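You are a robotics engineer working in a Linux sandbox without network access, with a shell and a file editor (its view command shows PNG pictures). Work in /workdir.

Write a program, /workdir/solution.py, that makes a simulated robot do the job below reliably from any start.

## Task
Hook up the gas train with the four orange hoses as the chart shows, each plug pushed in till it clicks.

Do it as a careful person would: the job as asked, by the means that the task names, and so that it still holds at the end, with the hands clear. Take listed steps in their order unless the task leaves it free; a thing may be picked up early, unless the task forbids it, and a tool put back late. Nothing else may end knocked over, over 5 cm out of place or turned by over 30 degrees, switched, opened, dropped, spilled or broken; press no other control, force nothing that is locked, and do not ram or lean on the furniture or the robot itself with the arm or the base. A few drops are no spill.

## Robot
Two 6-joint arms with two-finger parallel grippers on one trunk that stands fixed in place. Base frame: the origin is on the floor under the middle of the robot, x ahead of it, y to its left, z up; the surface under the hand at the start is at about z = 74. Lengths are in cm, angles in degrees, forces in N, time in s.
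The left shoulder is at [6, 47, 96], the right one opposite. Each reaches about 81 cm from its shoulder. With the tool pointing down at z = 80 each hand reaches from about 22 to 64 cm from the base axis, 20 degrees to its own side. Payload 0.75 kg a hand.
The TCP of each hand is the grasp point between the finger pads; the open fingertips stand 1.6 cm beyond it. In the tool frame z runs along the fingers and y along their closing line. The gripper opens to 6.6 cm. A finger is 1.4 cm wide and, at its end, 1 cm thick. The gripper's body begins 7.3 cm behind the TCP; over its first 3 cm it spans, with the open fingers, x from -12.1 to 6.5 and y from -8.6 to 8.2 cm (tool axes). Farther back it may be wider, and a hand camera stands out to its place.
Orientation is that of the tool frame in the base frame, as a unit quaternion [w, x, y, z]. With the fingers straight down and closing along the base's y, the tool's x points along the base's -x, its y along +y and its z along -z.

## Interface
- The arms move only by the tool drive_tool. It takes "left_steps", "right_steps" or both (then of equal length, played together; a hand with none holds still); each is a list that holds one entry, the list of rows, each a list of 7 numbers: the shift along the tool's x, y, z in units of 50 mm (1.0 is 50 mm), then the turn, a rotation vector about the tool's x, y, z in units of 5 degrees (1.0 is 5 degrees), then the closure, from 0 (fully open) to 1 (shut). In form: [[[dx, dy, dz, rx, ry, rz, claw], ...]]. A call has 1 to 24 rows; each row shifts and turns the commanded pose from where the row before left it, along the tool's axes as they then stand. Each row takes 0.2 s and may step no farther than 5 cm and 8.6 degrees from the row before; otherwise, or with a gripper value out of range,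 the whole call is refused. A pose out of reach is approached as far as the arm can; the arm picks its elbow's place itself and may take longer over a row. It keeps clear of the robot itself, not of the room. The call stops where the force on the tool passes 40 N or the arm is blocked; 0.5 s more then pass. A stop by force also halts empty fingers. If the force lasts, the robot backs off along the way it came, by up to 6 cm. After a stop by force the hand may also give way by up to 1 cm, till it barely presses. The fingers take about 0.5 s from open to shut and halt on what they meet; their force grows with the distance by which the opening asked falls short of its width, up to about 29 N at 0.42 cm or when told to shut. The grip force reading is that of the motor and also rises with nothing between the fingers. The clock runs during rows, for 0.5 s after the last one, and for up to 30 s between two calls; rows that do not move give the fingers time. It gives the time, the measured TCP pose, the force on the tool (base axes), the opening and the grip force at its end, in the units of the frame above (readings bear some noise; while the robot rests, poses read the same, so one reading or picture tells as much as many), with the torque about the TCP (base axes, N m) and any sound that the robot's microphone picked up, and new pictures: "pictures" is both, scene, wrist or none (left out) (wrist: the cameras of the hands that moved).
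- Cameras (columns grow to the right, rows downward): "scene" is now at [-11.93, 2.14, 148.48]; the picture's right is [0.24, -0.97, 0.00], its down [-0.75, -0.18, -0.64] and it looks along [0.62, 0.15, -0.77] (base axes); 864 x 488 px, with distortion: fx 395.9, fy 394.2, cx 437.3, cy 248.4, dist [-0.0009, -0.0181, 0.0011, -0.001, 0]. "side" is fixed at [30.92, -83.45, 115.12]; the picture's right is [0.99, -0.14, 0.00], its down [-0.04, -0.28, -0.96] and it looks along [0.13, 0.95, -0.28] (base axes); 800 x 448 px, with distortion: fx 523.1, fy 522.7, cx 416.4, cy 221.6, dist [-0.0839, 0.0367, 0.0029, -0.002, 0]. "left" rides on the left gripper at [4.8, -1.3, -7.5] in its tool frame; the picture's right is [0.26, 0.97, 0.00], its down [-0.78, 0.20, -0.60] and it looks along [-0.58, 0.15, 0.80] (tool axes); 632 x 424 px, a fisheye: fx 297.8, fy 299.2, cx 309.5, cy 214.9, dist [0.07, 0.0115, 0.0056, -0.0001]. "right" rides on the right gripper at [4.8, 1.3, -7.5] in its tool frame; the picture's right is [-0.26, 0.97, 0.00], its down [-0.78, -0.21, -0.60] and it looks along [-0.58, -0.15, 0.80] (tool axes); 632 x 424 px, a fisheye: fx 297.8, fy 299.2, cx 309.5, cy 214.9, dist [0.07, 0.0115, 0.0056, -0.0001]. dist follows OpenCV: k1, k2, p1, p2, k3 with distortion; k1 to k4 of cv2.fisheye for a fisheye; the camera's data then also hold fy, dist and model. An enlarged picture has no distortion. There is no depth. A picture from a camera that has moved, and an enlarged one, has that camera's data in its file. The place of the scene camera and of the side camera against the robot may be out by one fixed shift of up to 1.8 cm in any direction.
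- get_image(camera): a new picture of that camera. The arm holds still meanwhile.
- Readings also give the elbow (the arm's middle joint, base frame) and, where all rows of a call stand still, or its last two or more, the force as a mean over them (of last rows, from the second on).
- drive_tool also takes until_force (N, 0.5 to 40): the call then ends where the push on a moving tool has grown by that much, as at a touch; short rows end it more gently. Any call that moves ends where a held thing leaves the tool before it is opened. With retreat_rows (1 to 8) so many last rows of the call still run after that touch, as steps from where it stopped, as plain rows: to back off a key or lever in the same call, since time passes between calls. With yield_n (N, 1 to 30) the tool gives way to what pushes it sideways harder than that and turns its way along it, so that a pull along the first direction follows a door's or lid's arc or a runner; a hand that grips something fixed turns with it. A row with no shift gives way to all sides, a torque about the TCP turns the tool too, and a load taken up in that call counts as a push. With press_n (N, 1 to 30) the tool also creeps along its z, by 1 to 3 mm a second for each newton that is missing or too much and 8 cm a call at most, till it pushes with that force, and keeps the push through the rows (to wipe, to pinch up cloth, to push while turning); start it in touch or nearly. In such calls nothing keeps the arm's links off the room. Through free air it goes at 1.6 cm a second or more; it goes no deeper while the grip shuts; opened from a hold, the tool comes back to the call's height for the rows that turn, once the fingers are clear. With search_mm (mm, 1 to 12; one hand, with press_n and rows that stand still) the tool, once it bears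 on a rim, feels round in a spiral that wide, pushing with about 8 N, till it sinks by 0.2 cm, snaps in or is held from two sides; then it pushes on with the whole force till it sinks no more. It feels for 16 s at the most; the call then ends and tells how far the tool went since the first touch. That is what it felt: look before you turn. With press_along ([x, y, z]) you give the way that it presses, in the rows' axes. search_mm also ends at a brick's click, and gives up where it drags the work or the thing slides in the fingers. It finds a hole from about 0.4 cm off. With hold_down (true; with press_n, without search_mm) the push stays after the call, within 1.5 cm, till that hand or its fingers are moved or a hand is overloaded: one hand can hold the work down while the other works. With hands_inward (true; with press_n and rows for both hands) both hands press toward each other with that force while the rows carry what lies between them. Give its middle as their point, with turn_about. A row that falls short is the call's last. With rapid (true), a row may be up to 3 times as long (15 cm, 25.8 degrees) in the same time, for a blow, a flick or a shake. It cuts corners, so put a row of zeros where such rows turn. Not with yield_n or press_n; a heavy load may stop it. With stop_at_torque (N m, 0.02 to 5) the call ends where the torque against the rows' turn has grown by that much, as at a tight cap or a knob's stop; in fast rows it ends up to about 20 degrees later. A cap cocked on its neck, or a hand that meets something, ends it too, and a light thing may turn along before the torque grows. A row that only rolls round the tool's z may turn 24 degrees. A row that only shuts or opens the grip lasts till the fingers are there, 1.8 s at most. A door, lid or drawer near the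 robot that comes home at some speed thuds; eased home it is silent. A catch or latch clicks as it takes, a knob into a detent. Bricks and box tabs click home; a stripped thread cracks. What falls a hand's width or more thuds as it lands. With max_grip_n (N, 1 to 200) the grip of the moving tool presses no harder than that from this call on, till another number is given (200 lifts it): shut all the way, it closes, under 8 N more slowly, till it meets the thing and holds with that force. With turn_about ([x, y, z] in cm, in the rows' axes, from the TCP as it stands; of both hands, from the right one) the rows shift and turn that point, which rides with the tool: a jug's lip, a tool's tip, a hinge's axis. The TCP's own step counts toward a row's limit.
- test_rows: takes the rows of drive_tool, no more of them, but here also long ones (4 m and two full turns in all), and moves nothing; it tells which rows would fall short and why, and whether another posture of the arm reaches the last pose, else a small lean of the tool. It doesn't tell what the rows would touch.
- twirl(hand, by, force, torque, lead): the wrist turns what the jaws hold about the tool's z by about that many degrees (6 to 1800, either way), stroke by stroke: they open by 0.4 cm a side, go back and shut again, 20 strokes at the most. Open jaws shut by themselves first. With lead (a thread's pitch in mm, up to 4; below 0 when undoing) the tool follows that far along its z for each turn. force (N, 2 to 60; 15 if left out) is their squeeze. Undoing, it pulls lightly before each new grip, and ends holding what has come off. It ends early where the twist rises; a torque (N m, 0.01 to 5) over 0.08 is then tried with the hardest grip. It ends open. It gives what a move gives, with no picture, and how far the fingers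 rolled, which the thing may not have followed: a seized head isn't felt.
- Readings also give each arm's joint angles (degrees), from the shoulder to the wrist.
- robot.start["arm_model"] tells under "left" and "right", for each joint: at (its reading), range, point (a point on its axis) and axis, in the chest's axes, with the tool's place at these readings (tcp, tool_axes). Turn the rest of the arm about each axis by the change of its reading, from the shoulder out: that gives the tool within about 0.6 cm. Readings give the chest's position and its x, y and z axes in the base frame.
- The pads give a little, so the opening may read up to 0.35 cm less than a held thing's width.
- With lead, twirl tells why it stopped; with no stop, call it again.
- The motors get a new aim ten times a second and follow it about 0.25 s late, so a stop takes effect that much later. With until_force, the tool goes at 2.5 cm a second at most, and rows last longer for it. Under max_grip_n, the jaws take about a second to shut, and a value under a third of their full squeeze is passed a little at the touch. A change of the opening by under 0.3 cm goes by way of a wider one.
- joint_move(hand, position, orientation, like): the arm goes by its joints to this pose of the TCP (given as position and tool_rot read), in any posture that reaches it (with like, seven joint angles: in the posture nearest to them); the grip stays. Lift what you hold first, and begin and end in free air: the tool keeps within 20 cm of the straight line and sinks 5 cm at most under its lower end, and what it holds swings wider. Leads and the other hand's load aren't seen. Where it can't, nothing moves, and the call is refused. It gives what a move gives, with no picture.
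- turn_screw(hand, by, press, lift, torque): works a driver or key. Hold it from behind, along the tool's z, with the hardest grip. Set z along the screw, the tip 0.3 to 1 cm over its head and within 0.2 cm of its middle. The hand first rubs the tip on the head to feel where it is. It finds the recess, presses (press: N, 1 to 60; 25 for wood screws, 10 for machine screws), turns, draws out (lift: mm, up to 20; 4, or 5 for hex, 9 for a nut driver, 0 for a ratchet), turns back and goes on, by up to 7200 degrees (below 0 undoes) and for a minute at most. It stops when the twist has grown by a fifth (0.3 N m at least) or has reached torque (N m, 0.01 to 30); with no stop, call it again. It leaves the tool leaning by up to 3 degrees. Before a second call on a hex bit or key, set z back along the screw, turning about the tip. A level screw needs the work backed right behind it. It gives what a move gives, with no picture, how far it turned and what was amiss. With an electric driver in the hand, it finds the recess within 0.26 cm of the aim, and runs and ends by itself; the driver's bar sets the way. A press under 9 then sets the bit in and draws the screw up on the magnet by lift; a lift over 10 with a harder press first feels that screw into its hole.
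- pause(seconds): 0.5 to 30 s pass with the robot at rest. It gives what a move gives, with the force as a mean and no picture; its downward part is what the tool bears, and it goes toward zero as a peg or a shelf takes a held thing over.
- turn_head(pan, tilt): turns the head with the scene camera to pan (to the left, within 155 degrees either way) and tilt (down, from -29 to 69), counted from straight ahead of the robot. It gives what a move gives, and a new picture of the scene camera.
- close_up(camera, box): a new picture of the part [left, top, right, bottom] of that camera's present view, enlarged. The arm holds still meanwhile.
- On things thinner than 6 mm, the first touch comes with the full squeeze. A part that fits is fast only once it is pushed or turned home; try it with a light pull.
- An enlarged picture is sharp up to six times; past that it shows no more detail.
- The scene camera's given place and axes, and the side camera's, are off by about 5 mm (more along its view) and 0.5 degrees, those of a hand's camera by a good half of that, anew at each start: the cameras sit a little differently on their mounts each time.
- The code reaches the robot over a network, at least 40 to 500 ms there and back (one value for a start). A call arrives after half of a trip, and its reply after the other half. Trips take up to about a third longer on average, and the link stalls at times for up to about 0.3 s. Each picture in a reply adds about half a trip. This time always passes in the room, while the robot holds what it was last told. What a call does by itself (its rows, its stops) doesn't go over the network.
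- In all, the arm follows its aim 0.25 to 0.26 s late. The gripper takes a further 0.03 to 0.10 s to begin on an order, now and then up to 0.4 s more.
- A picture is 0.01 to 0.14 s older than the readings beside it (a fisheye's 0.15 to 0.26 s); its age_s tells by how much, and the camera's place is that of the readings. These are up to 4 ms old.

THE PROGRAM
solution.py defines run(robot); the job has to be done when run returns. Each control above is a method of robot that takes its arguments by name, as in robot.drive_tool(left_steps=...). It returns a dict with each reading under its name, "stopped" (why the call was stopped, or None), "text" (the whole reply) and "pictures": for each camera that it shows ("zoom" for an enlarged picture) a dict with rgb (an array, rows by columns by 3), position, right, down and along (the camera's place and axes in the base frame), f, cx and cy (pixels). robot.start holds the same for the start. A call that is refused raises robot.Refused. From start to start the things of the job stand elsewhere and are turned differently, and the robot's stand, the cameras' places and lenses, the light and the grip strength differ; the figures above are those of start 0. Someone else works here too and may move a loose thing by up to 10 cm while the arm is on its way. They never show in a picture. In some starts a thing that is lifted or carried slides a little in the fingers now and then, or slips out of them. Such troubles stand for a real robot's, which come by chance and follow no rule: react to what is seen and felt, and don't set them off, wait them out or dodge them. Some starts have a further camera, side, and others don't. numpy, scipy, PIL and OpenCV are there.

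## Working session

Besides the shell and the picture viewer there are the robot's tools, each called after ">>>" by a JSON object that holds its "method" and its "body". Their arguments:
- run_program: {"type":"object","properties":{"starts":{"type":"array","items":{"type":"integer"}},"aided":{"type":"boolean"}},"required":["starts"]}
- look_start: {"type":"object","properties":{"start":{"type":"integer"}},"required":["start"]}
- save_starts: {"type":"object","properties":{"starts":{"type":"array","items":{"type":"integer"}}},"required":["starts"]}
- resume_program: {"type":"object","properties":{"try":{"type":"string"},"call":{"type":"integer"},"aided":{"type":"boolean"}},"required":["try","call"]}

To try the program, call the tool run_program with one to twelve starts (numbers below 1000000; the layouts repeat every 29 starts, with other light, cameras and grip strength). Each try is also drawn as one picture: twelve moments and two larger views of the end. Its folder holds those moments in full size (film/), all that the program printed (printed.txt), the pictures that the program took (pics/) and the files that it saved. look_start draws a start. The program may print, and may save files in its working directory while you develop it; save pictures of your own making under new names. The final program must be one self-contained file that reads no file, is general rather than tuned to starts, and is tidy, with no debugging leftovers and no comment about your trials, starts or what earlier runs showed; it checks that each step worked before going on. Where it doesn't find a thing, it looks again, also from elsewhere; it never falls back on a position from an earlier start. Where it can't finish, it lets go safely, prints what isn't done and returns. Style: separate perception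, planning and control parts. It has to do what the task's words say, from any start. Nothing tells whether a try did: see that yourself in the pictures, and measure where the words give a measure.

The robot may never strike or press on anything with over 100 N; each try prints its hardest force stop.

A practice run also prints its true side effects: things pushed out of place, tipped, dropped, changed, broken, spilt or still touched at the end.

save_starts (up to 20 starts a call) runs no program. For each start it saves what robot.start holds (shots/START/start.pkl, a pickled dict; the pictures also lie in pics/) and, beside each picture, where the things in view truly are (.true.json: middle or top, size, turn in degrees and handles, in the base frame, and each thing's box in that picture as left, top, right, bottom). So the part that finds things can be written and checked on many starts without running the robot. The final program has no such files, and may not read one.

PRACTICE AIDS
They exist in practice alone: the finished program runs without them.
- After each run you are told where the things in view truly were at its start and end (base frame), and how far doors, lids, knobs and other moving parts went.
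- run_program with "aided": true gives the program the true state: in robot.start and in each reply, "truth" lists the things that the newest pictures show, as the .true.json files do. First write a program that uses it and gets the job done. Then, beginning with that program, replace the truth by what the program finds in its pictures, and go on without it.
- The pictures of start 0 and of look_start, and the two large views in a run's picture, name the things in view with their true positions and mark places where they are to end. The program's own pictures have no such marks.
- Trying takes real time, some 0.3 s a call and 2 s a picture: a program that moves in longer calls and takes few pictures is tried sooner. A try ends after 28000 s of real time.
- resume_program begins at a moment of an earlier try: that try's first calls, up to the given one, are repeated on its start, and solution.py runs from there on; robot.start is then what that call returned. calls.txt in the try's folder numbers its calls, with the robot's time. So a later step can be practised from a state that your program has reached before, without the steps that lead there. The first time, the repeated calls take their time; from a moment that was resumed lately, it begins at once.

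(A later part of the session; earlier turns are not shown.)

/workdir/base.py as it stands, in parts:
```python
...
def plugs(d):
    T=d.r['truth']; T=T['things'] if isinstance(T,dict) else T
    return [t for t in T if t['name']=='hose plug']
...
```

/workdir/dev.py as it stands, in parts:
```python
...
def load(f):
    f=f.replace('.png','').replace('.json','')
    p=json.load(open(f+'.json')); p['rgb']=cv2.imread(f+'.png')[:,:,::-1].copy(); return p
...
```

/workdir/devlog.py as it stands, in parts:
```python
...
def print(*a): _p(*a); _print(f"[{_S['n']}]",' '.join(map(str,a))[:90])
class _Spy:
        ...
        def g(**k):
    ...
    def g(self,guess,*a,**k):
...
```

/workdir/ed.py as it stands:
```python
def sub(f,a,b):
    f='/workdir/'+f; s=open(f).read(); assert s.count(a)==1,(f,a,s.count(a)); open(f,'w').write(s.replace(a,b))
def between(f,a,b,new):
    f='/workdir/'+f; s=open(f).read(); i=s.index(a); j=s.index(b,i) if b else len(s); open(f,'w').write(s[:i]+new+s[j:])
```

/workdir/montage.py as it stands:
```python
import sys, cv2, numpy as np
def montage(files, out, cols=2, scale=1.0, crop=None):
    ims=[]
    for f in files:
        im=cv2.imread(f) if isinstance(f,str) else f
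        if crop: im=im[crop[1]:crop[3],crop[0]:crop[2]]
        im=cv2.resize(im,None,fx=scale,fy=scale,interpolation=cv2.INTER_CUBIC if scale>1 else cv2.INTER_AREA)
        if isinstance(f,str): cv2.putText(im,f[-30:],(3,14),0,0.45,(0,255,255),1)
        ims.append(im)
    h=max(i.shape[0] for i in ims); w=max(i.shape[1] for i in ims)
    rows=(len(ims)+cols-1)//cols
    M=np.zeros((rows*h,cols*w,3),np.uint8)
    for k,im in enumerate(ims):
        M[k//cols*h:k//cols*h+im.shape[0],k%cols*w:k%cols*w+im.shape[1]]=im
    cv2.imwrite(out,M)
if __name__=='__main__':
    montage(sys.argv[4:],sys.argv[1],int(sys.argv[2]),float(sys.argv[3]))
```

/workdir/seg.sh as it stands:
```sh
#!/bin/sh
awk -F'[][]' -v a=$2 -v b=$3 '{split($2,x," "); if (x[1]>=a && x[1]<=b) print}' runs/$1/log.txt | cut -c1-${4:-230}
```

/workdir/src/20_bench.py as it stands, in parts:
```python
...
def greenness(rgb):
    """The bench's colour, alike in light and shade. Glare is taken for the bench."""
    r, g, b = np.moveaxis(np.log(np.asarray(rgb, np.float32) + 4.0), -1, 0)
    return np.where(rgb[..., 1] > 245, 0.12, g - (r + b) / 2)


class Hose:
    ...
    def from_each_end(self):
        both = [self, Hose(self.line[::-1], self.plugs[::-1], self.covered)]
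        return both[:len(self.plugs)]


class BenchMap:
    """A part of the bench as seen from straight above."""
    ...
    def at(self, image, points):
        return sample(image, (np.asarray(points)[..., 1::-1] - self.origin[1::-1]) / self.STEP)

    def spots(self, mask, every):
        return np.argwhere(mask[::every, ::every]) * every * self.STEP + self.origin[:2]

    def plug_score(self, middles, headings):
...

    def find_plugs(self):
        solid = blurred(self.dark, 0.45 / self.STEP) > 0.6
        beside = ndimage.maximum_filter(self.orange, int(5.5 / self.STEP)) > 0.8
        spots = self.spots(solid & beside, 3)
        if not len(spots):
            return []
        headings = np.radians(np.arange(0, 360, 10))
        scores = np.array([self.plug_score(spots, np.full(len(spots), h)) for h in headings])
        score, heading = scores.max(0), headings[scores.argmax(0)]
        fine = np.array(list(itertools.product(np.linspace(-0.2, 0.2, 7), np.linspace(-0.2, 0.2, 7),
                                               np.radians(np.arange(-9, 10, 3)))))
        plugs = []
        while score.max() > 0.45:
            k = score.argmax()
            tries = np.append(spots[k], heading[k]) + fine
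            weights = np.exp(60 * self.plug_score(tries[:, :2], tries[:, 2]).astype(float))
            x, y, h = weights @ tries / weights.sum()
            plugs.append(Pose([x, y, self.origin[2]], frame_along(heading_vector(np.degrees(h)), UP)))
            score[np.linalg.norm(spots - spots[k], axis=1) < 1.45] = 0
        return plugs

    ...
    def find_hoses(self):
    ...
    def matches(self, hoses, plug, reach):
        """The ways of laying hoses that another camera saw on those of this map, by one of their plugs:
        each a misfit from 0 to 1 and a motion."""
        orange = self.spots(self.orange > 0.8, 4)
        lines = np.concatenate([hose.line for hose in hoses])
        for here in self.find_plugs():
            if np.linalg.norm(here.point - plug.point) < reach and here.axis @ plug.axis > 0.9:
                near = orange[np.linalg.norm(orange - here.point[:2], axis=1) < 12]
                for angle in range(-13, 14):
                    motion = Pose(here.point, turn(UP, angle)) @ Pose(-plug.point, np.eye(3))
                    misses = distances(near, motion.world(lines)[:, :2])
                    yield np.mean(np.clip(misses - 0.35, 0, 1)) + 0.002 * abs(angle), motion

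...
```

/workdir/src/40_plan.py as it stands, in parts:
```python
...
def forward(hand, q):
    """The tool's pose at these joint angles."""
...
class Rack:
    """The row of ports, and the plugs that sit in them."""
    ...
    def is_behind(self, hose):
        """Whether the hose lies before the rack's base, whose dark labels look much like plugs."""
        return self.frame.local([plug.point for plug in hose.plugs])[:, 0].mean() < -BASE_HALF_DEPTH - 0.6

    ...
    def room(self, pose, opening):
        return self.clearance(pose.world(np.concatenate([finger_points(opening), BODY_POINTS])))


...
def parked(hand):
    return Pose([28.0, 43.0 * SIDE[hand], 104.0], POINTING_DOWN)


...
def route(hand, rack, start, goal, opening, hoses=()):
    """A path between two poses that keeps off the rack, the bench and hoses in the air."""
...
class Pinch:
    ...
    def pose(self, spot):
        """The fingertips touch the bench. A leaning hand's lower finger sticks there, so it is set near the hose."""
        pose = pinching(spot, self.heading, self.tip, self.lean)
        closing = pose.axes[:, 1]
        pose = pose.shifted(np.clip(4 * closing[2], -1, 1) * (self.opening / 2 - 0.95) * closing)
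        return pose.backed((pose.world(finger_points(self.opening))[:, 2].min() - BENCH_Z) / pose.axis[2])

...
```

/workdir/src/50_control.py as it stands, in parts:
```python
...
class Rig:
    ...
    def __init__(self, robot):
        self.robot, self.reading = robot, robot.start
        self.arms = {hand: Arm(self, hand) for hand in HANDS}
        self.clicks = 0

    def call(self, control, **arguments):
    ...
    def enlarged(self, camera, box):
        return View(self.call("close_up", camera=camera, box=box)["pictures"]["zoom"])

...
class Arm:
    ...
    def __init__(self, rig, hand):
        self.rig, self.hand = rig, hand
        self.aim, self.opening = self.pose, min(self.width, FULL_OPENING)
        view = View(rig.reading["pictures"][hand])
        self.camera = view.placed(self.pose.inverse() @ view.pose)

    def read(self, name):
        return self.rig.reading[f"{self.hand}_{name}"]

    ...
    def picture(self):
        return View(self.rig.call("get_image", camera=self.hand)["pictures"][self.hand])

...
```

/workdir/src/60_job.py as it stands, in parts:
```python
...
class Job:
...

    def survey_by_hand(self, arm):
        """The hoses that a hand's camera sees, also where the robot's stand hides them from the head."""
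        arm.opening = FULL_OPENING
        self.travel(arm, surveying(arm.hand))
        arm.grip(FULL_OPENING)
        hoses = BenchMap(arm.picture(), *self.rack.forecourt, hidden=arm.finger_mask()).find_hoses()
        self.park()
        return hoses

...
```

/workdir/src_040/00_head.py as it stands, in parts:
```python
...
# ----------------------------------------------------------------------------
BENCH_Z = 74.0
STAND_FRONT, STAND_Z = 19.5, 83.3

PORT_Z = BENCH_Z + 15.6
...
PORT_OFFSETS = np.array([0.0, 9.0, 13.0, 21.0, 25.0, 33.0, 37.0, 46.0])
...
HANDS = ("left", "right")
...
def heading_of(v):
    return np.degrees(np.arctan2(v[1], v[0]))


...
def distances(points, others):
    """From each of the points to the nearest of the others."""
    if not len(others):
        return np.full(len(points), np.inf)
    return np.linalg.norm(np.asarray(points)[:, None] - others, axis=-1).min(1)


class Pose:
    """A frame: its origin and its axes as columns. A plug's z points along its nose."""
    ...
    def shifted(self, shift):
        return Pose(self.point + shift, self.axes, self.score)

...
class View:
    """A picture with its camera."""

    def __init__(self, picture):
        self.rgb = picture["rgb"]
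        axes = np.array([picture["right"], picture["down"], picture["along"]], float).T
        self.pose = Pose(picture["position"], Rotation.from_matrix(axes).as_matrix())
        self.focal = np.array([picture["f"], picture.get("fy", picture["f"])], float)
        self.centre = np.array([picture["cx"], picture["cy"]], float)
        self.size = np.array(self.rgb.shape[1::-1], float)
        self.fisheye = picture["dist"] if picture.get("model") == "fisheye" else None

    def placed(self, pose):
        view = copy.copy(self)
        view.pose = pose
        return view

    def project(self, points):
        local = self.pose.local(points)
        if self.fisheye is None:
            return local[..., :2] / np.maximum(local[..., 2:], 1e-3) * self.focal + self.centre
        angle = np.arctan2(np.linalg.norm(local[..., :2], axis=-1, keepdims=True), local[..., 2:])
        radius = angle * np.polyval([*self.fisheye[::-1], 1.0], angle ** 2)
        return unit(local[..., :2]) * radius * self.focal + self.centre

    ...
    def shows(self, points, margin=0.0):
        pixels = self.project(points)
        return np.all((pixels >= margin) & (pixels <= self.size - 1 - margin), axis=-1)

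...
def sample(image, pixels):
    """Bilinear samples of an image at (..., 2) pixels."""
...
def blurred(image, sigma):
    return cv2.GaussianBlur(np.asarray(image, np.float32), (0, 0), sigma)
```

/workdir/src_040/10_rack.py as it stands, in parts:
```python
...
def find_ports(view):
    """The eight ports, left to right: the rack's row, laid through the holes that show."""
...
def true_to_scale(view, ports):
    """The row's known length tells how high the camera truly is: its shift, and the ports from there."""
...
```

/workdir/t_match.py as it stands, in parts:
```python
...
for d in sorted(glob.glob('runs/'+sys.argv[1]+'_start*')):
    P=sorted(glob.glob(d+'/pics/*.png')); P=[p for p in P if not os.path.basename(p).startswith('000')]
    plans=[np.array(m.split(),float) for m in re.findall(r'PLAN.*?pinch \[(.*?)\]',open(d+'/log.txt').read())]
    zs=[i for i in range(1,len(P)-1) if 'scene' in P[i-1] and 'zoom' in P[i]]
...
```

View /workdir/runs/045_start331/film.png

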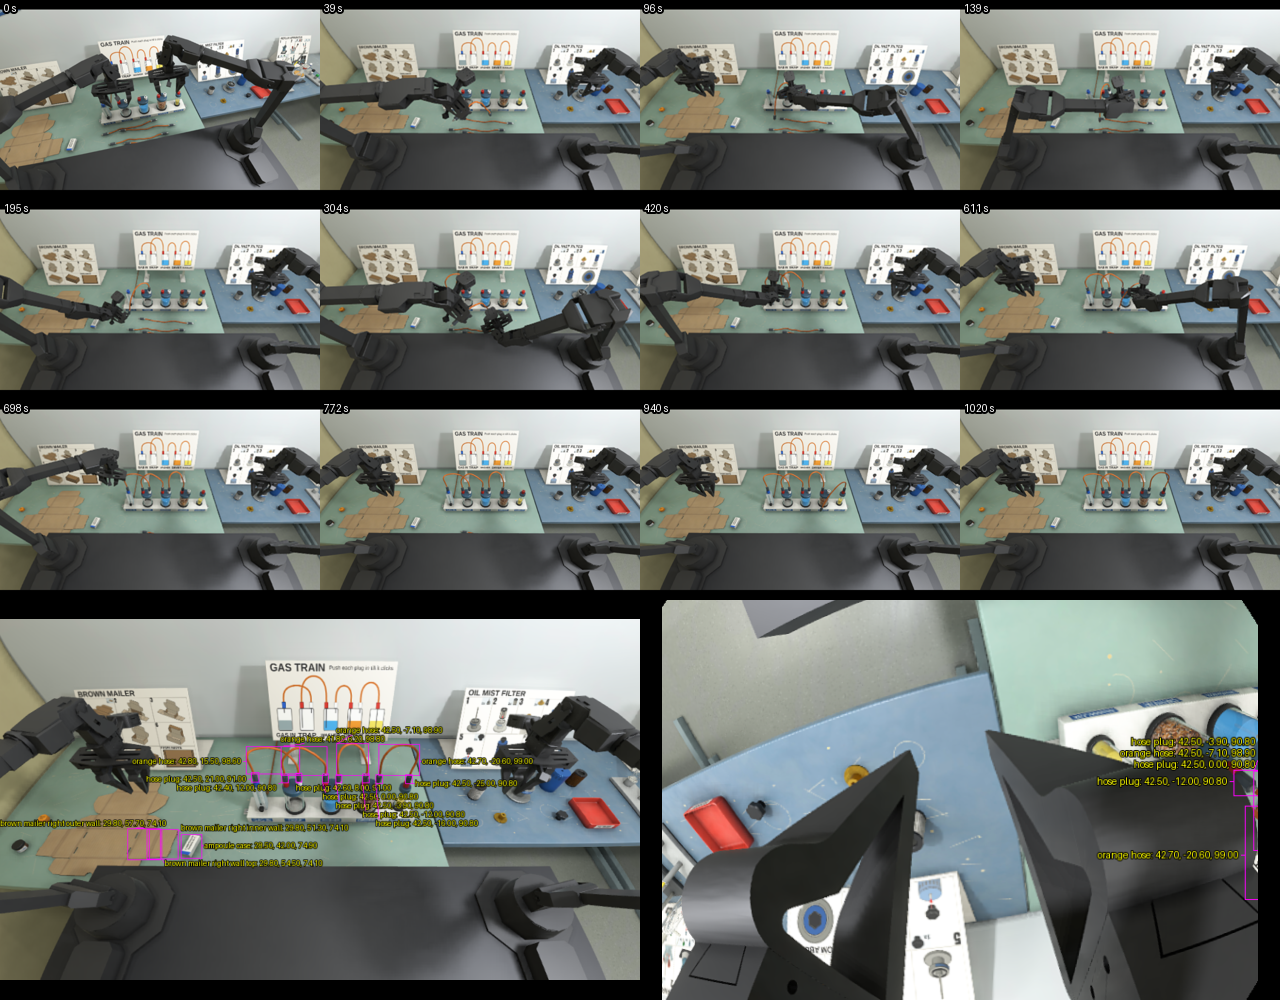

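```bash
cd /workdir; rm -f v/a.png; python3 - <<'E'
from dev import *
im=cv2.imread('runs/045_start331/film/08_698s.png'); print(im.shape)
h,w=im.shape[:2]; c=cv2.resize(im[int(h*.12):int(h*.62),int(w*.2):int(w*.6)],None,fx=2,fy=2,interpolation=cv2.INTER_CUBIC)
ims=[c,cv2.imread('runs/045_start333/pics/007_left.png')]
w=View(load('runs/045_start333/pics/007_left.png')); c=np.array([37.6,12.5,74.75]); m=BenchMap(w,c-9,c+9,74.75)
ims+=[cv2.resize(x,None,fx=1.5,fy=1.5) for x in (np.ascontiguousarray(m.rgb[::-1,::-1,::-1].astype(np.uint8)), (np.dstack([m.dark,m.orange*0.5,m.orange])[::-1,::-1]*255).astype(np.uint8))]
print([p.point for p in m.find_plugs()])
montage(ims,'v/a.png',2,1.0)
E
python3 - <<'E'
import sys; sys.path.insert(0,'/workdir')
from dev import *
r=Rack(np.array([[42.5,21-o,PORT_Z] for o in PORT_OFFSETS])); r.plugged={0,1,2,3,4,5}
s=forward('left',np.array([75,48,58,-62,76,97.]))
for p in route('left',r,s,parked('left'),2.7): print(p.point,p.axis,round(r.room(p,2.7),1))
E
```

```text
(400, 640, 3)
[]
[36.49 -3.96 93.75] [ 0.86  0.12 -0.5 ] 3.4
[35.63 -4.01 94.22] [ 0.86  0.12 -0.5 ] 4.2
[34.77 -4.04 94.69] [ 0.86  0.12 -0.5 ] 5.1
[33.92 -4.05 95.16] [ 0.86  0.12 -0.5 ] 5.9
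[33.06 -4.04 95.62] [ 0.86  0.12 -0.5 ] 6.5
[32.2  -4.01 96.09] [ 0.86  0.12 -0.5 ] 7.0
[31.35 -3.96 96.54] [ 0.86  0.12 -0.5 ] 7.5
[30.5 -3.9 97. ] [ 0.86  0.12 -0.5 ] 8.0
[35.85  3.18 99.  ] [ 0.75  0.25 -0.61] 4.3
[ 39.24  10.83 100.71] [ 0.62  0.34 -0.71] 2.3
[ 40.68  18.49 102.11] [ 0.48  0.38 -0.79] 3.4
[ 40.34  25.67 103.17] [ 0.33  0.38 -0.86] 4.4
[ 38.49  31.95 103.88] [ 0.2   0.33 -0.92] 7.8
[ 35.52  37.03 104.25] [ 0.1   0.24 -0.97] 11.5
[ 31.88  40.73 104.29] [ 0.03  0.13 -0.99] 13.7
[ 28.  43. 104.] [ 0.  0. -1.] 18.2
```

View /workdir/v/a.png

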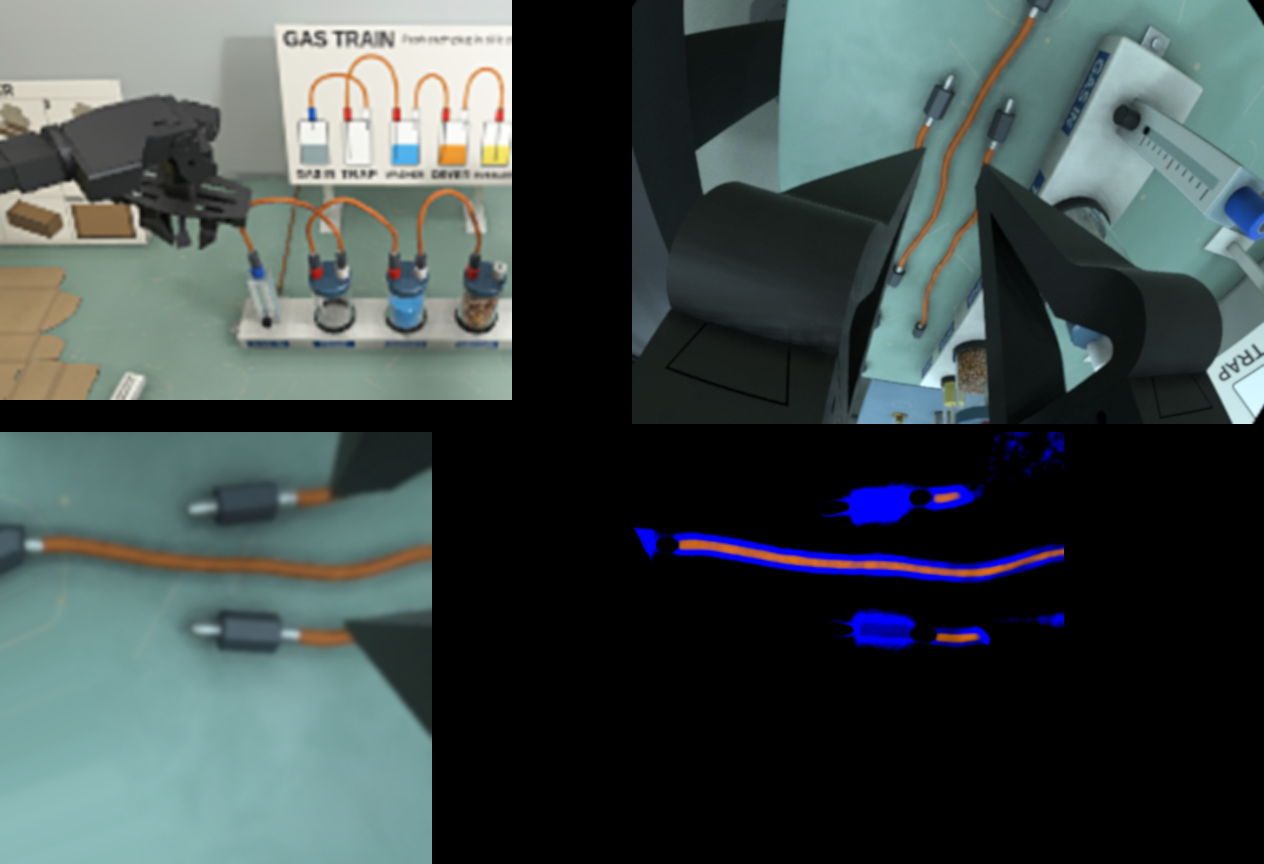

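```bash
cd /workdir; cat t_bench.py; cat > t_look.py <<'E'
# collects the first hand picture of every pinch, with the head's hoses
from dev import *
import re,os
out=[]
for d in sorted(glob.glob('runs/'+sys.argv[1]+'_start*')):
    if not os.path.exists(d+'/log.txt'): continue
    P=sorted(glob.glob(d+'/pics/*.png')); P=[p for p in P if not os.path.basename(p).startswith('000')]
    L=open(d+'/log.txt').read()
    if 'survey_by_hand' in L: L=L[:L.index('survey_by_hand')]
    plans=[np.array(m.split(),float) for m in re.findall(r'PLAN.*?pinch \[(.*?)\]',L)]
    zs=[i for i in range(1,len(P)-1) if 'scene' in P[i-1] and 'zoom' in P[i]]
    v0=View(load(P[zs[0]])); sh,ports=true_to_scale(v0,find_ports(v0)); rack=Rack(ports)
    ks=[i for i in zs if 'left' in P[i+1] or 'right' in P[i+1]]
    for k,(i,spot) in enumerate(zip(ks,plans)):
        if k>7: break
        v=View(load(P[i])); v=v.placed(v.pose.shifted(sh)); H=[h for h in BenchMap(v,*rack.forecourt).find_hoses() if rack.is_behind(h)]
        E=[e for h in H for e in h.from_each_end()]
        if not E: continue
        e=min(E,key=lambda e:distances([spot],e.line[:20])[0]); plug=e.plugs[0]
        out.append(dict(head=P[i],shift=sh,ports=ports,file=P[i+1],plug=(plug.point,plug.axes),lines=[h.line for h in H]))
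pickle.dump(out,open('v/looks_%s.pkl'%sys.argv[2],'wb')); print(len(out))
E
(python3 t_look.py '04[03]' a & python3 t_look.py '0[34][56]' b; wait)
```

```text
from dev import *
ims=[]
for s in map(int,sys.argv[1:]):
    d=glob.glob(f'runs/00[789]_start{s}')[0]
    v=View(load(f'{d}/pics/003_zoom')); t=time.time()
    P=find_ports(v)
    m=BenchMap([v],P[:,0].min()-5); H=m.find_hoses(); t=time.time()-t
    T=np.array([t['centre'] for t in true_plugs(s)])
    E=np.array([p[0]-T[np.linalg.norm(T-p[0],axis=1).argmin()] for h in H for p in h.plugs])
    e=E.mean(0)
    col=v.rgb[:,380:480].mean((1,2)); g=col[:-3]-col[3:]; k=360+g[360:450].argmax()+1.5
    print(s,'G',P[0,:2]-e[:2],'n',[len(h.plugs) for h in H],'cov',np.array([h.covered for h in H]),'err',e[:2],E.std(0)[:2],'plate',v.on_level([430,k],83.3)[0].round(1),round(t,1))
    im=m.rgb[:,:,::-1].astype(np.uint8).copy()
    px=lambda p:np.round((p[...,1::-1]-m.ORIGIN[1::-1])/m.STEP).astype(np.int32)
    im=np.ascontiguousarray(im); 
    for h,c in zip(H,[(255,0,0),(255,255,0),(255,0,255),(0,0,0)]*3):
        cv2.polylines(im,[px(h.line)],False,c,1)
        for p in h.plugs: cv2.arrowedLine(im,tuple(px(p[0])),tuple(px(p[0]+3*p[1])),c,2)
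    im=np.ascontiguousarray(im[100:,200:-200][::-1,::-1])
    for h,c in zip(H,[(255,0,0),(255,255,0),(255,0,255),(0,0,0)]*3):
        q=px(h.plugs[0][0]); cv2.putText(im,'%.2f'%h.covered,(int(im.shape[1]-(q[0]-200)),int(im.shape[0]-(q[1]-100)-12)),0,0.8,c,2)
    ims.append(im)
montage(ims,'v/a.png',2,0.7)
106
114
```

```bash
cd /workdir; cat > t_score.py <<'E'
from dev import *
L=pickle.load(open('v/looks_a.pkl','rb'))+pickle.load(open('v/looks_b.pkl','rb'))
def parts(self,p,h):
    middles=np.array([p]); nose=np.array([[np.cos(h),np.sin(h)]])[:,None]; side=nose[...,::-1]*[-1,1]
    def mean(image, alongs, sides):
        a, s = np.array(list(itertools.product(alongs, sides))).T
        return self.at(image, middles[:, None] + a[:, None] * nose + s[:, None] * side).mean(1)[0]
    lw=np.linspace(-1.1,1.1,7)
    return dict(body=mean(self.dark,lw,np.linspace(-.62,.62,5)),fl=sum(mean(self.dark,lw,(s,1.15*s)) for s in(-1.15,1.15)),ends=mean(self.dark,(-1.55,1.55),(-.65,0,.65)),hose=mean(self.orange,(-2.3,-2.7,-3.1),(-.35,0,.35)),fer=mean(self.orange,(-1.4,-1.7),(-.2,0,.2))),[mean(self.rgb,a,s).round().astype(int).tolist() for a,s in((lw,(-.3,0,.3)),((-2.5,-3),(0,)),(lw,(-2,2)))]
R=[]
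for l in L[int(sys.argv[1])::2]:
    w=View(load(l['file'])); p=Pose(*l['plug']); c=p.point; m=BenchMap(w,c-9,c+9,74.75)
    sp=m.spots(m.seen,3); sp=sp[np.linalg.norm(sp-c[:2],axis=1)<3.5]; h0=np.radians(heading_of(p.axis))
    S=np.array([m.plug_score(sp,np.full(len(sp),h0+np.radians(a))) for a in(-10,0,10)]); a,k=np.unravel_index(S.argmax(),S.shape)
    P,C=parts(m,sp[k],h0+np.radians((a-1)*10))
    R.append((S.max(),l['file'][5:],' '.join(f'{k} {v:.2f}' for k,v in P.items()),C))
pickle.dump(R,open('v/sc%s.pkl'%sys.argv[1],'wb'))
E
cat > t_score2.py <<'E'
import pickle,numpy as np
R=sorted(pickle.load(open('v/sc0.pkl','rb'))+pickle.load(open('v/sc1.pkl','rb')))
for r in R[:26]: print('%.2f'%r[0],*r[1:])
print(np.percentile([r[0] for r in R],[10,25,50,75,90]))
E
(python3 t_score.py 0 & python3 t_score.py 1; wait); python3 t_score2.py
```

```text
0.01 040_start245/pics/808_left.png body 0.48 fl 0.39 ends 0.44 hose 0.01 fer 0.00 [[68, 78, 73], [93, 103, 88], [104, 120, 107]]
0.03 040_start245/pics/769_left.png body 0.48 fl 0.43 ends 0.46 hose 0.06 fer 0.00 [[65, 75, 70], [90, 97, 84], [100, 116, 103]]
0.08 040_start245/pics/795_left.png body 0.70 fl 0.50 ends 0.47 hose 0.10 fer 0.00 [[59, 66, 64], [99, 105, 90], [116, 136, 120]]
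0.09 040_start245/pics/782_left.png body 0.68 fl 0.51 ends 0.47 hose 0.11 fer 0.00 [[58, 66, 64], [109, 112, 95], [117, 137, 121]]
0.22 045_start333/pics/324_left.png body 0.69 fl 0.00 ends 0.14 hose 0.19 fer 0.00 [[79, 98, 108], [169, 110, 64], [118, 160, 157]]
0.23 045_start333/pics/203_left.png body 0.50 fl 0.00 ends 0.00 hose 0.26 fer 0.00 [[85, 104, 113], [88, 92, 84], [112, 148, 147]]
0.25 045_start333/pics/189_left.png body 0.73 fl 0.00 ends 0.07 hose 0.20 fer 0.00 [[74, 93, 102], [101, 108, 97], [124, 166, 162]]
0.27 045_start333/pics/007_left.png body 0.72 fl 0.00 ends 0.00 hose 0.21 fer 0.00 [[73, 90, 99], [96, 109, 103], [101, 135, 133]]
0.30 045_start333/pics/175_left.png body 0.75 fl 0.00 ends 0.01 hose 0.22 fer 0.00 [[63, 80, 87], [121, 87, 56], [94, 129, 126]]
0.32 045_start333/pics/161_left.png body 0.74 fl 0.00 ends 0.00 hose 0.24 fer 0.00 [[70, 87, 96], [100, 106, 97], [95, 127, 125]]
0.37 036_start126/pics/551_left.png body 0.68 fl 0.00 ends 0.36 hose 0.36 fer 0.00 [[72, 78, 81], [90, 66, 46], [104, 126, 116]]
0.37 040_start216/pics/007_right.png body 0.77 fl 0.00 ends 0.00 hose 0.27 fer 0.00 [[78, 98, 113], [169, 109, 57], [132, 177, 179]]
0.38 040_start217/pics/333_left.png body 0.66 fl 0.00 ends 0.16 hose 0.34 fer 0.00 [[97, 110, 123], [207, 127, 71], [164, 197, 194]]
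0.39 040_start216/pics/132_right.png body 0.78 fl 0.00 ends 0.00 hose 0.28 fer 0.00 [[72, 90, 103], [158, 99, 53], [116, 157, 159]]
0.50 040_start216/pics/256_right.png body 0.88 fl 0.00 ends 0.00 hose 0.31 fer 0.00 [[62, 79, 91], [145, 93, 49], [110, 149, 150]]
0.51 045_start339/pics/249_left.png body 0.65 fl 0.00 ends 0.04 hose 0.44 fer 0.00 [[93, 105, 112], [135, 86, 50], [132, 162, 155]]
0.54 035_start25/pics/264_right.png body 0.68 fl 0.00 ends 0.00 hose 0.44 fer 0.00 [[91, 103, 108], [189, 121, 71], [137, 167, 156]]
0.55 043_start322/pics/254_left.png body 0.56 fl 0.00 ends 0.00 hose 0.54 fer 0.00 [[111, 121, 125], [215, 135, 74], [166, 196, 184]]
0.56 040_start207/pics/235_left.png body 0.75 fl 0.00 ends 0.01 hose 0.41 fer 0.00 [[87, 103, 113], [196, 128, 76], [146, 186, 180]]
0.57 045_start341/pics/248_left.png body 0.68 fl 0.00 ends 0.08 hose 0.48 fer 0.00 [[99, 112, 121], [168, 113, 71], [159, 193, 186]]
0.58 040_start215/pics/007_left.png body 0.71 fl 0.00 ends 0.07 hose 0.47 fer 0.00 [[80, 91, 93], [158, 102, 60], [133, 163, 150]]
0.59 036_start132/pics/409_left.png body 0.60 fl 0.00 ends 0.04 hose 0.64 fer 0.00 [[71, 79, 82], [166, 101, 59], [114, 136, 127]]
0.59 045_start322/pics/282_left.png body 0.59 fl 0.00 ends 0.00 hose 0.54 fer 0.00 [[113, 122, 126], [208, 128, 67], [159, 189, 177]]
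0.59 045_start339/pics/007_left.png body 0.69 fl 0.00 ends 0.01 hose 0.47 fer 0.00 [[71, 81, 86], [157, 100, 59], [120, 149, 141]]
0.60 045_start335/pics/361_left.png body 0.60 fl 0.00 ends 0.01 hose 0.62 fer 0.00 [[95, 103, 109], [183, 113, 69], [118, 141, 133]]
0.61 036_start132/pics/281_left.png body 0.78 fl 0.70 ends 0.07 hose 0.66 fer 0.00 [[63, 71, 73], [125, 73, 35], [90, 112, 111]]
[0.58893653 0.69498016 0.7684148  0.83407573 0.8840337 ]
```

```bash
cd /workdir; cat > t_tint.py <<'E'
from dev import *
G=np.array([(x,y,BENCH_Z) for x in np.arange(22,42,0.5) for y in np.arange(-22,26,0.5)])
def tint(v):
    rgb=sample(blurred(v.rgb,1.5),v.project(G[v.shows(G)])); r,g,b=rgb.T
    ok=(g>1.04*r)&(g>0.9*b)&(g>0.6*np.percentile(g,90))&(g<248)
    return np.median(rgb[ok]/g[ok,None],0)[[0,2]] if ok.sum()>20 else np.array([np.nan]*2), ok.mean(), np.percentile(g,70)
R={c:[] for c in('scene','left','right')}
for d in sorted(glob.glob('runs/04[035]_start*'))+sorted(glob.glob('shots/2??')):
    row=[]
    for c in R:
        t=tint(View(load(f'{d}/pics/000_{c}.png'))); later=sorted(glob.glob(f'{d}/pics/*_{c}.png'))[1:2]
        u=tint(View(load(later[0]))) if later else None
        R[c].append([*t[0],t[1],t[2],*(u[0] if u else (np.nan,)*2)]); row.append(f'{c} {t[0]} {t[1]:.2f} {t[2]:.0f}'+(f' later {u[0]}' if u else ''))
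    if any(R[c][-1][0]<0.78 or not R[c][-1][2]>0.2 for c in R): print(d,*row)
for c in R:
    A=np.array(R[c]); print(c); print(np.nanpercentile(A[:,:4],[0,5,25,50,75,95,100],axis=0).T); print('later-start',np.nanpercentile(A[:,4:]-A[:,:2],[0,10,50,90,100],axis=0).T)
E
python3 t_tint.py
```

```text
runs/040_start216 scene [0.83 0.92] 0.72 134 later [0.83 0.93] left [0.81 0.95] 0.82 143 later [0.82 0.97] right [0.75 1.  ] 0.84 180 later [0.74 0.99]
runs/043_start323 scene [0.77 0.96] 0.79 121 later [0.77 0.96] left [0.82 0.95] 0.80 133 later [0.83 0.96] right [0.79 0.97] 0.81 162 later [0.78 0.96]
runs/045_start333 scene [0.82 0.88] 0.73 133 later [0.82 0.89] left [0.74 0.98] 0.85 169 later [0.74 0.99] right [0.81 0.93] 0.74 143 later [0.81 0.94]
runs/045_start337 scene [0.9  0.87] 0.62 162 later [0.9  0.88] left [nan nan] 0.01 166 later [0.96 0.83] right [0.89 0.88] 0.84 192 later [0.89 0.87]
shots/216 scene [0.83 0.92] 0.72 134 left [0.81 0.95] 0.82 143 right [0.75 1.  ] 0.84 180
scene
[[  0.77   0.8    0.82   0.84   0.86   0.89   0.93]
 [  0.83   0.85   0.88   0.9    0.92   0.96   0.97]
 [  0.58   0.62   0.69   0.71   0.74   0.79   0.84]
 [107.19 117.72 134.52 144.48 155.39 182.89 196.51]]
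later-start [[-0.   -0.    0.    0.01  0.01]
 [ 0.    0.    0.01  0.01  0.01]]
left
[[  0.74   0.81   0.83   0.85   0.87   0.91   0.95]
 [  0.83   0.86   0.89   0.91   0.93   0.96   0.98]
 [  0.01   0.72   0.79   0.82   0.84   0.86   0.9 ]
 [131.   137.46 152.77 165.8  181.67 199.52 207.14]]
later-start [[-0.01 -0.    0.    0.01  0.01]
 [-0.    0.    0.01  0.01  0.02]]
right
[[  0.75   0.81   0.84   0.86   0.87   0.92   0.96]
 [  0.85   0.86   0.89   0.91   0.93   0.97   1.  ]
 [  0.28   0.7    0.78   0.8    0.83   0.87   0.92]
 [112.63 142.07 156.79 164.84 182.71 202.55 221.42]]
later-start [[-0.01 -0.01 -0.01  0.    0.01]
 [-0.01 -0.01 -0.    0.    0.02]]
```

```bash
cd /workdir; cp -r src src_045; python3 - <<'E'
from ed import *
sub('src/00_head.py','''    def __init__(self, picture):
        self.rgb = picture["rgb"]
''','''    def __init__(self, picture, gains=(1.0, 1.0, 1.0)):
        """gains: by so much red, green and blue are made brighter, short of glare."""
        curves = np.dstack([np.interp(range(256), (0, 205, 255), (0, 205 * gain, 255)) for gain in gains])
        self.rgb = cv2.LUT(np.ascontiguousarray(picture["rgb"], np.uint8), curves.round().astype(np.uint8))
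''')
sub('src/00_head.py','''BENCH_Z = 74.0
''','''BENCH_Z, BENCH_TINT = 74.0, np.array([0.85, 1.0, 0.91])
''')
sub('src/00_head.py','''    return cv2.GaussianBlur(np.asarray(image, np.float32), (0, 0), sigma)
''','''    return cv2.GaussianBlur(np.asarray(image, np.float32), (0, 0), sigma)


def colour_gains(view):
    """What takes away a camera's colour cast, judged by the middle of the bench."""
    bench = np.array(list(itertools.product(range(22, 40), range(-22, 26), [BENCH_Z])))
    if view.shows(bench).sum() < 50:
        return np.ones(3)
    rgb = sample(blurred(view.rgb, 1.5), view.project(bench[view.shows(bench)])) + 1.0
    lit = rgb[rgb[:, 1] > 0.6 * np.percentile(rgb[:, 1], 90)]
    return np.clip(BENCH_TINT / np.median(lit / lit[:, 1:2], 0), 0.85, 1.2)
''')
sub('src/50_control.py','''        self.clicks = 0
''','''        self.gains = {camera: colour_gains(View(robot.start["pictures"][camera])) for camera in ("scene", *HANDS)}
        self.clicks = 0
''')
sub('src/50_control.py','''box=box)["pictures"]["zoom"])''','''box=box)["pictures"]["zoom"], self.gains[camera])''')
sub('src/50_control.py','''camera=self.hand)["pictures"][self.hand])''','''camera=self.hand)["pictures"][self.hand], self.rig.gains[self.hand])''')
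E
cat >> dev.py <<'E'
import os,functools
@functools.lru_cache(None)
def gains(d,cam): return colour_gains(View(load(f'{d}/000_{cam}.png')))
def camera_of(f):
    n=os.path.basename(f)
    if 'zoom' not in n: return n[4:].split('.')[0]
    p=json.load(open(f.replace('.png','.json')))['position']
    if p[2]>135: return 'scene'
    return None
def bview(f,cam=None):
    return View(load(f),gains(os.path.dirname(f),cam or camera_of(f)))
E
sed -i "s/w=View(load(l\['file'\]))/w=bview(l['file'])/" t_score.py
python3 - <<'E'
from dev import *
A=np.array([[gains(d+'/pics',c) for c in('scene','left','right')] for d in sorted(glob.glob('runs/04[035]_start*'))+sorted(glob.glob('shots/2??'))])
print(np.percentile(A,[0,5,50,95,100],axis=0)[:,:,[0,2]].reshape(5,-1))
for d in ['runs/043_start323','runs/045_start337']: print(gains(d+'/pics','scene'),colour_gains(View(load(d+'/pics/003_zoom.png'))),gains(d+'/pics','left'))
print(json.load(open('runs/045_start333/pics/003_zoom.json')).keys())
E
(python3 t_score.py 0 & python3 t_score.py 1; wait); python3 t_score2.py | head -20; python3 t_score2.py | tail -1; cat t_replay.py
```

```text
[[0.91 0.93 0.86 0.93 0.88 0.91]
 [0.95 0.95 0.93 0.94 0.93 0.93]
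 [1.01 1.01 0.99 1.   0.99 1.  ]
 [1.05 1.07 1.05 1.07 1.05 1.06]
 [1.1  1.1  1.15 1.1  1.13 1.08]]
[1.1  1.   0.95] [1.11 1.   0.94] [1.04 1.   0.96]
[0.94 1.   1.04] [0.94 1.   1.04] [0.86 1.   1.09]
dict_keys(['position', 'right', 'down', 'along', 'f', 'cx', 'cy', 'age_s'])
0.00 040_start245/pics/808_left.png body 0.44 fl 0.39 ends 0.45 hose 0.01 fer 0.00 [[67, 78, 75], [92, 103, 90], [103, 120, 110]]
0.03 040_start245/pics/769_left.png body 0.45 fl 0.44 ends 0.47 hose 0.06 fer 0.00 [[64, 75, 71], [89, 97, 86], [99, 116, 106]]
0.08 040_start245/pics/795_left.png body 0.66 fl 0.44 ends 0.42 hose 0.10 fer 0.00 [[58, 66, 65], [98, 105, 92], [115, 136, 123]]
0.08 040_start245/pics/782_left.png body 0.62 fl 0.45 ends 0.42 hose 0.11 fer 0.00 [[57, 66, 65], [108, 112, 97], [116, 137, 124]]
0.31 036_start126/pics/551_left.png body 0.56 fl 0.00 ends 0.26 hose 0.35 fer 0.00 [[71, 78, 81], [89, 66, 46], [103, 126, 116]]
0.43 045_start333/pics/203_left.png body 0.43 fl 0.00 ends 0.00 hose 0.62 fer 0.00 [[98, 105, 105], [145, 86, 50], [133, 154, 141]]
0.48 040_start217/pics/333_left.png body 0.68 fl 0.00 ends 0.17 hose 0.43 fer 0.00 [[95, 106, 110], [217, 145, 91], [167, 196, 181]]
0.55 043_start322/pics/254_left.png body 0.55 fl 0.00 ends 0.00 hose 0.56 fer 0.00 [[112, 121, 122], [216, 135, 72], [167, 196, 180]]
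0.59 045_start322/pics/282_left.png body 0.59 fl 0.00 ends 0.00 hose 0.56 fer 0.00 [[114, 122, 123], [209, 128, 66], [160, 189, 173]]
0.59 036_start135/pics/128_right.png body 0.78 fl 0.00 ends 0.01 hose 0.41 fer 0.00 [[130, 145, 150], [251, 183, 91], [221, 253, 234]]
0.59 036_start132/pics/409_left.png body 0.60 fl 0.00 ends 0.04 hose 0.66 fer 0.00 [[72, 79, 81], [169, 101, 58], [116, 136, 125]]
0.59 045_start335/pics/361_left.png body 0.60 fl 0.00 ends 0.02 hose 0.64 fer 0.00 [[96, 103, 106], [185, 113, 67], [119, 141, 130]]
0.60 036_start131/pics/139_left.png body 0.66 fl 0.00 ends 0.06 hose 0.52 fer 0.00 [[81, 89, 90], [154, 100, 58], [132, 154, 140]]
0.61 036_start119/pics/422_right.png body 0.61 fl 0.00 ends 0.01 hose 0.56 fer 0.00 [[104, 112, 114], [205, 119, 58], [143, 169, 154]]
0.61 040_start205/pics/231_left.png body 0.64 fl 0.00 ends 0.07 hose 0.56 fer 0.00 [[81, 87, 89], [119, 75, 44], [116, 140, 128]]
0.61 045_start331/pics/253_left.png body 0.63 fl 0.00 ends 0.06 hose 0.55 fer 0.00 [[97, 104, 106], [194, 116, 61], [132, 155, 142]]
0.62 045_start334/pics/443_left.png body 0.62 fl 0.00 ends 0.02 hose 0.67 fer 0.00 [[78, 85, 85], [130, 76, 39], [98, 113, 102]]
0.62 036_start132/pics/281_left.png body 0.78 fl 0.68 ends 0.07 hose 0.66 fer 0.00 [[64, 71, 72], [127, 73, 35], [92, 112, 110]]
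0.64 045_start339/pics/249_left.png body 0.65 fl 0.00 ends 0.04 hose 0.55 fer 0.00 [[98, 105, 108], [142, 86, 48], [140, 162, 149]]
0.64 040_start252/pics/364_left.png body 0.73 fl 0.48 ends 0.01 hose 0.60 fer 0.00 [[95, 103, 104], [159, 92, 48], [183, 197, 184]]
[0.64774112 0.71646562 0.76995924 0.83409786 0.87736873]
from dev import *
R=records(sys.argv[1]); n=0
for r in R[:14]:
    if not r['file']: continue
    v=View(load(r['file'])); F=PlugFinder(v) if r['cls']=='PlugFinder' else PortFinder(v,r['colour'])
    b=getattr(F,r['fn'])(Pose(*r['guess']),*r['args'])
    print(r['cls'],r['fn'],b and (b.point-r['res'][0]),b and round(b.score-r['res'][2],3))
```

```bash
cd /workdir; python3 - <<'E'
from ed import *
sub('src/20_bench.py','def find_plugs(self):','def find_plugs(self, least_score=0.45):')
sub('src/20_bench.py','while score.max() > 0.45:','while score.max() > least_score:')
sub('src/20_bench.py','for here in self.find_plugs():','for here in self.find_plugs(0.25):')
E
./seg.sh 045_start334 378 392 200 | grep -v "  l \[\|  r \["; ls runs/045_start334/pics | grep "left.png\|right.png" | tr '\n' ' '; echo; ls runs/045_start331/pics | grep "left.png\|right.png" | tr '\n' ' '
```

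```text
[380   757s] OPEN [0, 2]
[380   757s] == begin_link []
[380   757s] find_hoses [([[44.0, 29.1], [44.4, -1.5]], 0.06), ([[47.5, 19.1]], 0.12), ([[46.9, 24.3]], 1.0)]
[380   757s] PLAN (0, 2) left heading 5 arch -120.0 pinch [44.15  2.37 74.37] long 25.5 hd 101 tip 0 lean -26 open 1.9 cpu 1.6
[380   757s] == pinch_hose []
[383   767s] MATCH (np.float64(0.0), array([ 2.11, -2.41,  0.  ]), 0)
[385   770s] snap_to_hose [-0. -0.  0.]
[387   772s] snap_to_hose [ 0.03  0.01 -0.  ]
[389   773s] snap_to_hose None
[389   773s] Setback: the hose is no longer where it lay
[389   773s] == recover [1]
000_left.png 000_right.png 007_right.png 009_right.png 012_right.png 014_right.png 124_right.png 126_right.png 128_right.png 130_right.png 251_left.png 253_left.png 255_left.png 257_left.png 428_right.png 430_right.png 432_right.png 434_right.png 443_left.png 445_left.png 447_left.png 449_left.png 451_left.png 
000_left.png 000_right.png 007_left.png 009_left.png 012_left.png 014_left.png 153_left.png 156_left.png 158_left.png 160_left.png 253_left.png 255_left.png 257_left.png 259_left.png 382_left.png 386_left.png 388_left.png 390_left.png 399_left.png 403_left.png 405_left.png 407_left.png 416_left.png 421_left.png 423_left.png 425_left.png 427_left.png 
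```

```bash
cd /workdir; rm -f v/a.png; python3 - <<'E'
from dev import *
ims=[]
for f,c in (('331/pics/386_left',[22.2,11.9]),('331/pics/390_left',[22.2,11.9]),('334/pics/434_right',[46.2,0])):
    w=bview('runs/045_start'+f+'.png'); c=np.array([*c,74.75]); m=BenchMap(w,c-9,c+9,74.75)
    ims+=[cv2.resize(w.rgb[:,:,::-1],(432,290))]+[cv2.resize(x,(432,432))[70:360] for x in (np.ascontiguousarray(m.rgb[::-1,::-1,::-1].astype(np.uint8)), (np.dstack([m.dark,m.orange*0.5,m.orange])[::-1,::-1]*255).astype(np.uint8))]
    print([p.point for p in m.find_plugs()],[p.point for p in m.find_plugs(0.25)])
montage(ims,'v/a.png',3,1.0)
E
```

```text
[] []
[] []
[array([46.15, -3.13, 74.75]), array([48.65,  0.95, 74.75])] [array([46.15, -3.13, 74.75]), array([48.65,  0.95, 74.75]), array([42.51,  1.83, 74.75]), array([42.66,  3.72, 74.75]), array([43.94,  1.2 , 74.75]), array([48.57, -0.43, 74.75])]
```

View /workdir/v/a.png

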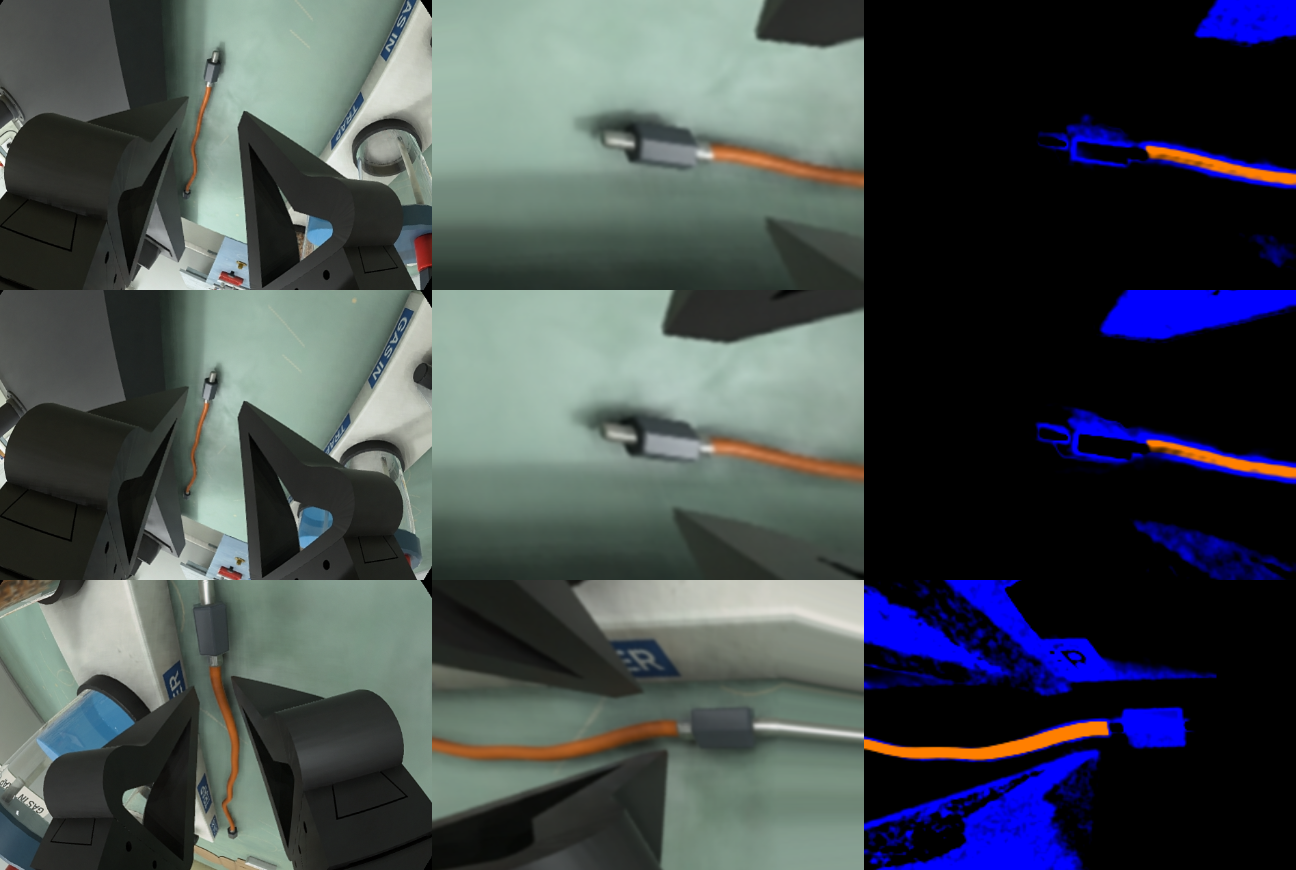

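```bash
cd /workdir; python3 - <<'E'
from dev import *
w=bview('runs/045_start331/pics/386_left.png'); c=np.array([22.2,11.9,74.75]); m=BenchMap(w,c-9,c+9,74.75)
near=(blurred(m.orange,1.5/m.STEP)>0.02)&m.seen; v=m.rgb.mean(-1); g=greenness(m.rgb)
print(np.percentile(v[near],[10,30,50,70,90]),np.percentile(g[near],[10,30,50,70,90])*100)
for dx in np.arange(-2,2.1,0.4):
    p=np.array([[22.2+dx,11.2]]); print(round(dx,1),m.at(m.rgb,p),m.at(g.astype(np.float32),p)*100,m.at(m.dark,p))
E
```

```text
[ 92.06 108.71 117.56 149.85 167.3 ] [ 2.52  9.56 10.36 12.52 14.75]
-2.0 [[101.05 121.86 110.27]] [13.87] [0.]
-1.6 [[105.8  126.09 115.25]] [12.83] [0.]
-1.2 [[117.16 136.11 126.59]] [10.79] [0.]
-0.8 [[75.16 87.95 86.62]] [8.23] [0.26]
-0.4 [[129.18 137.33 140.8 ]] [1.76] [0.]
-0.0 [[131.53 138.9  142.34]] [1.45] [0.]
0.4 [[58.96 69.26 70.84]] [6.51] [0.6]
0.8 [[70.31 81.45 79.5 ]] [8.14] [0.28]
1.2 [[129.85 148.45 140.29]] [9.25] [0.]
1.6 [[162.24 184.81 174.28]] [9.23] [0.]
2.0 [[167.51 191.17 180.86]] [9.17] [0.]
```

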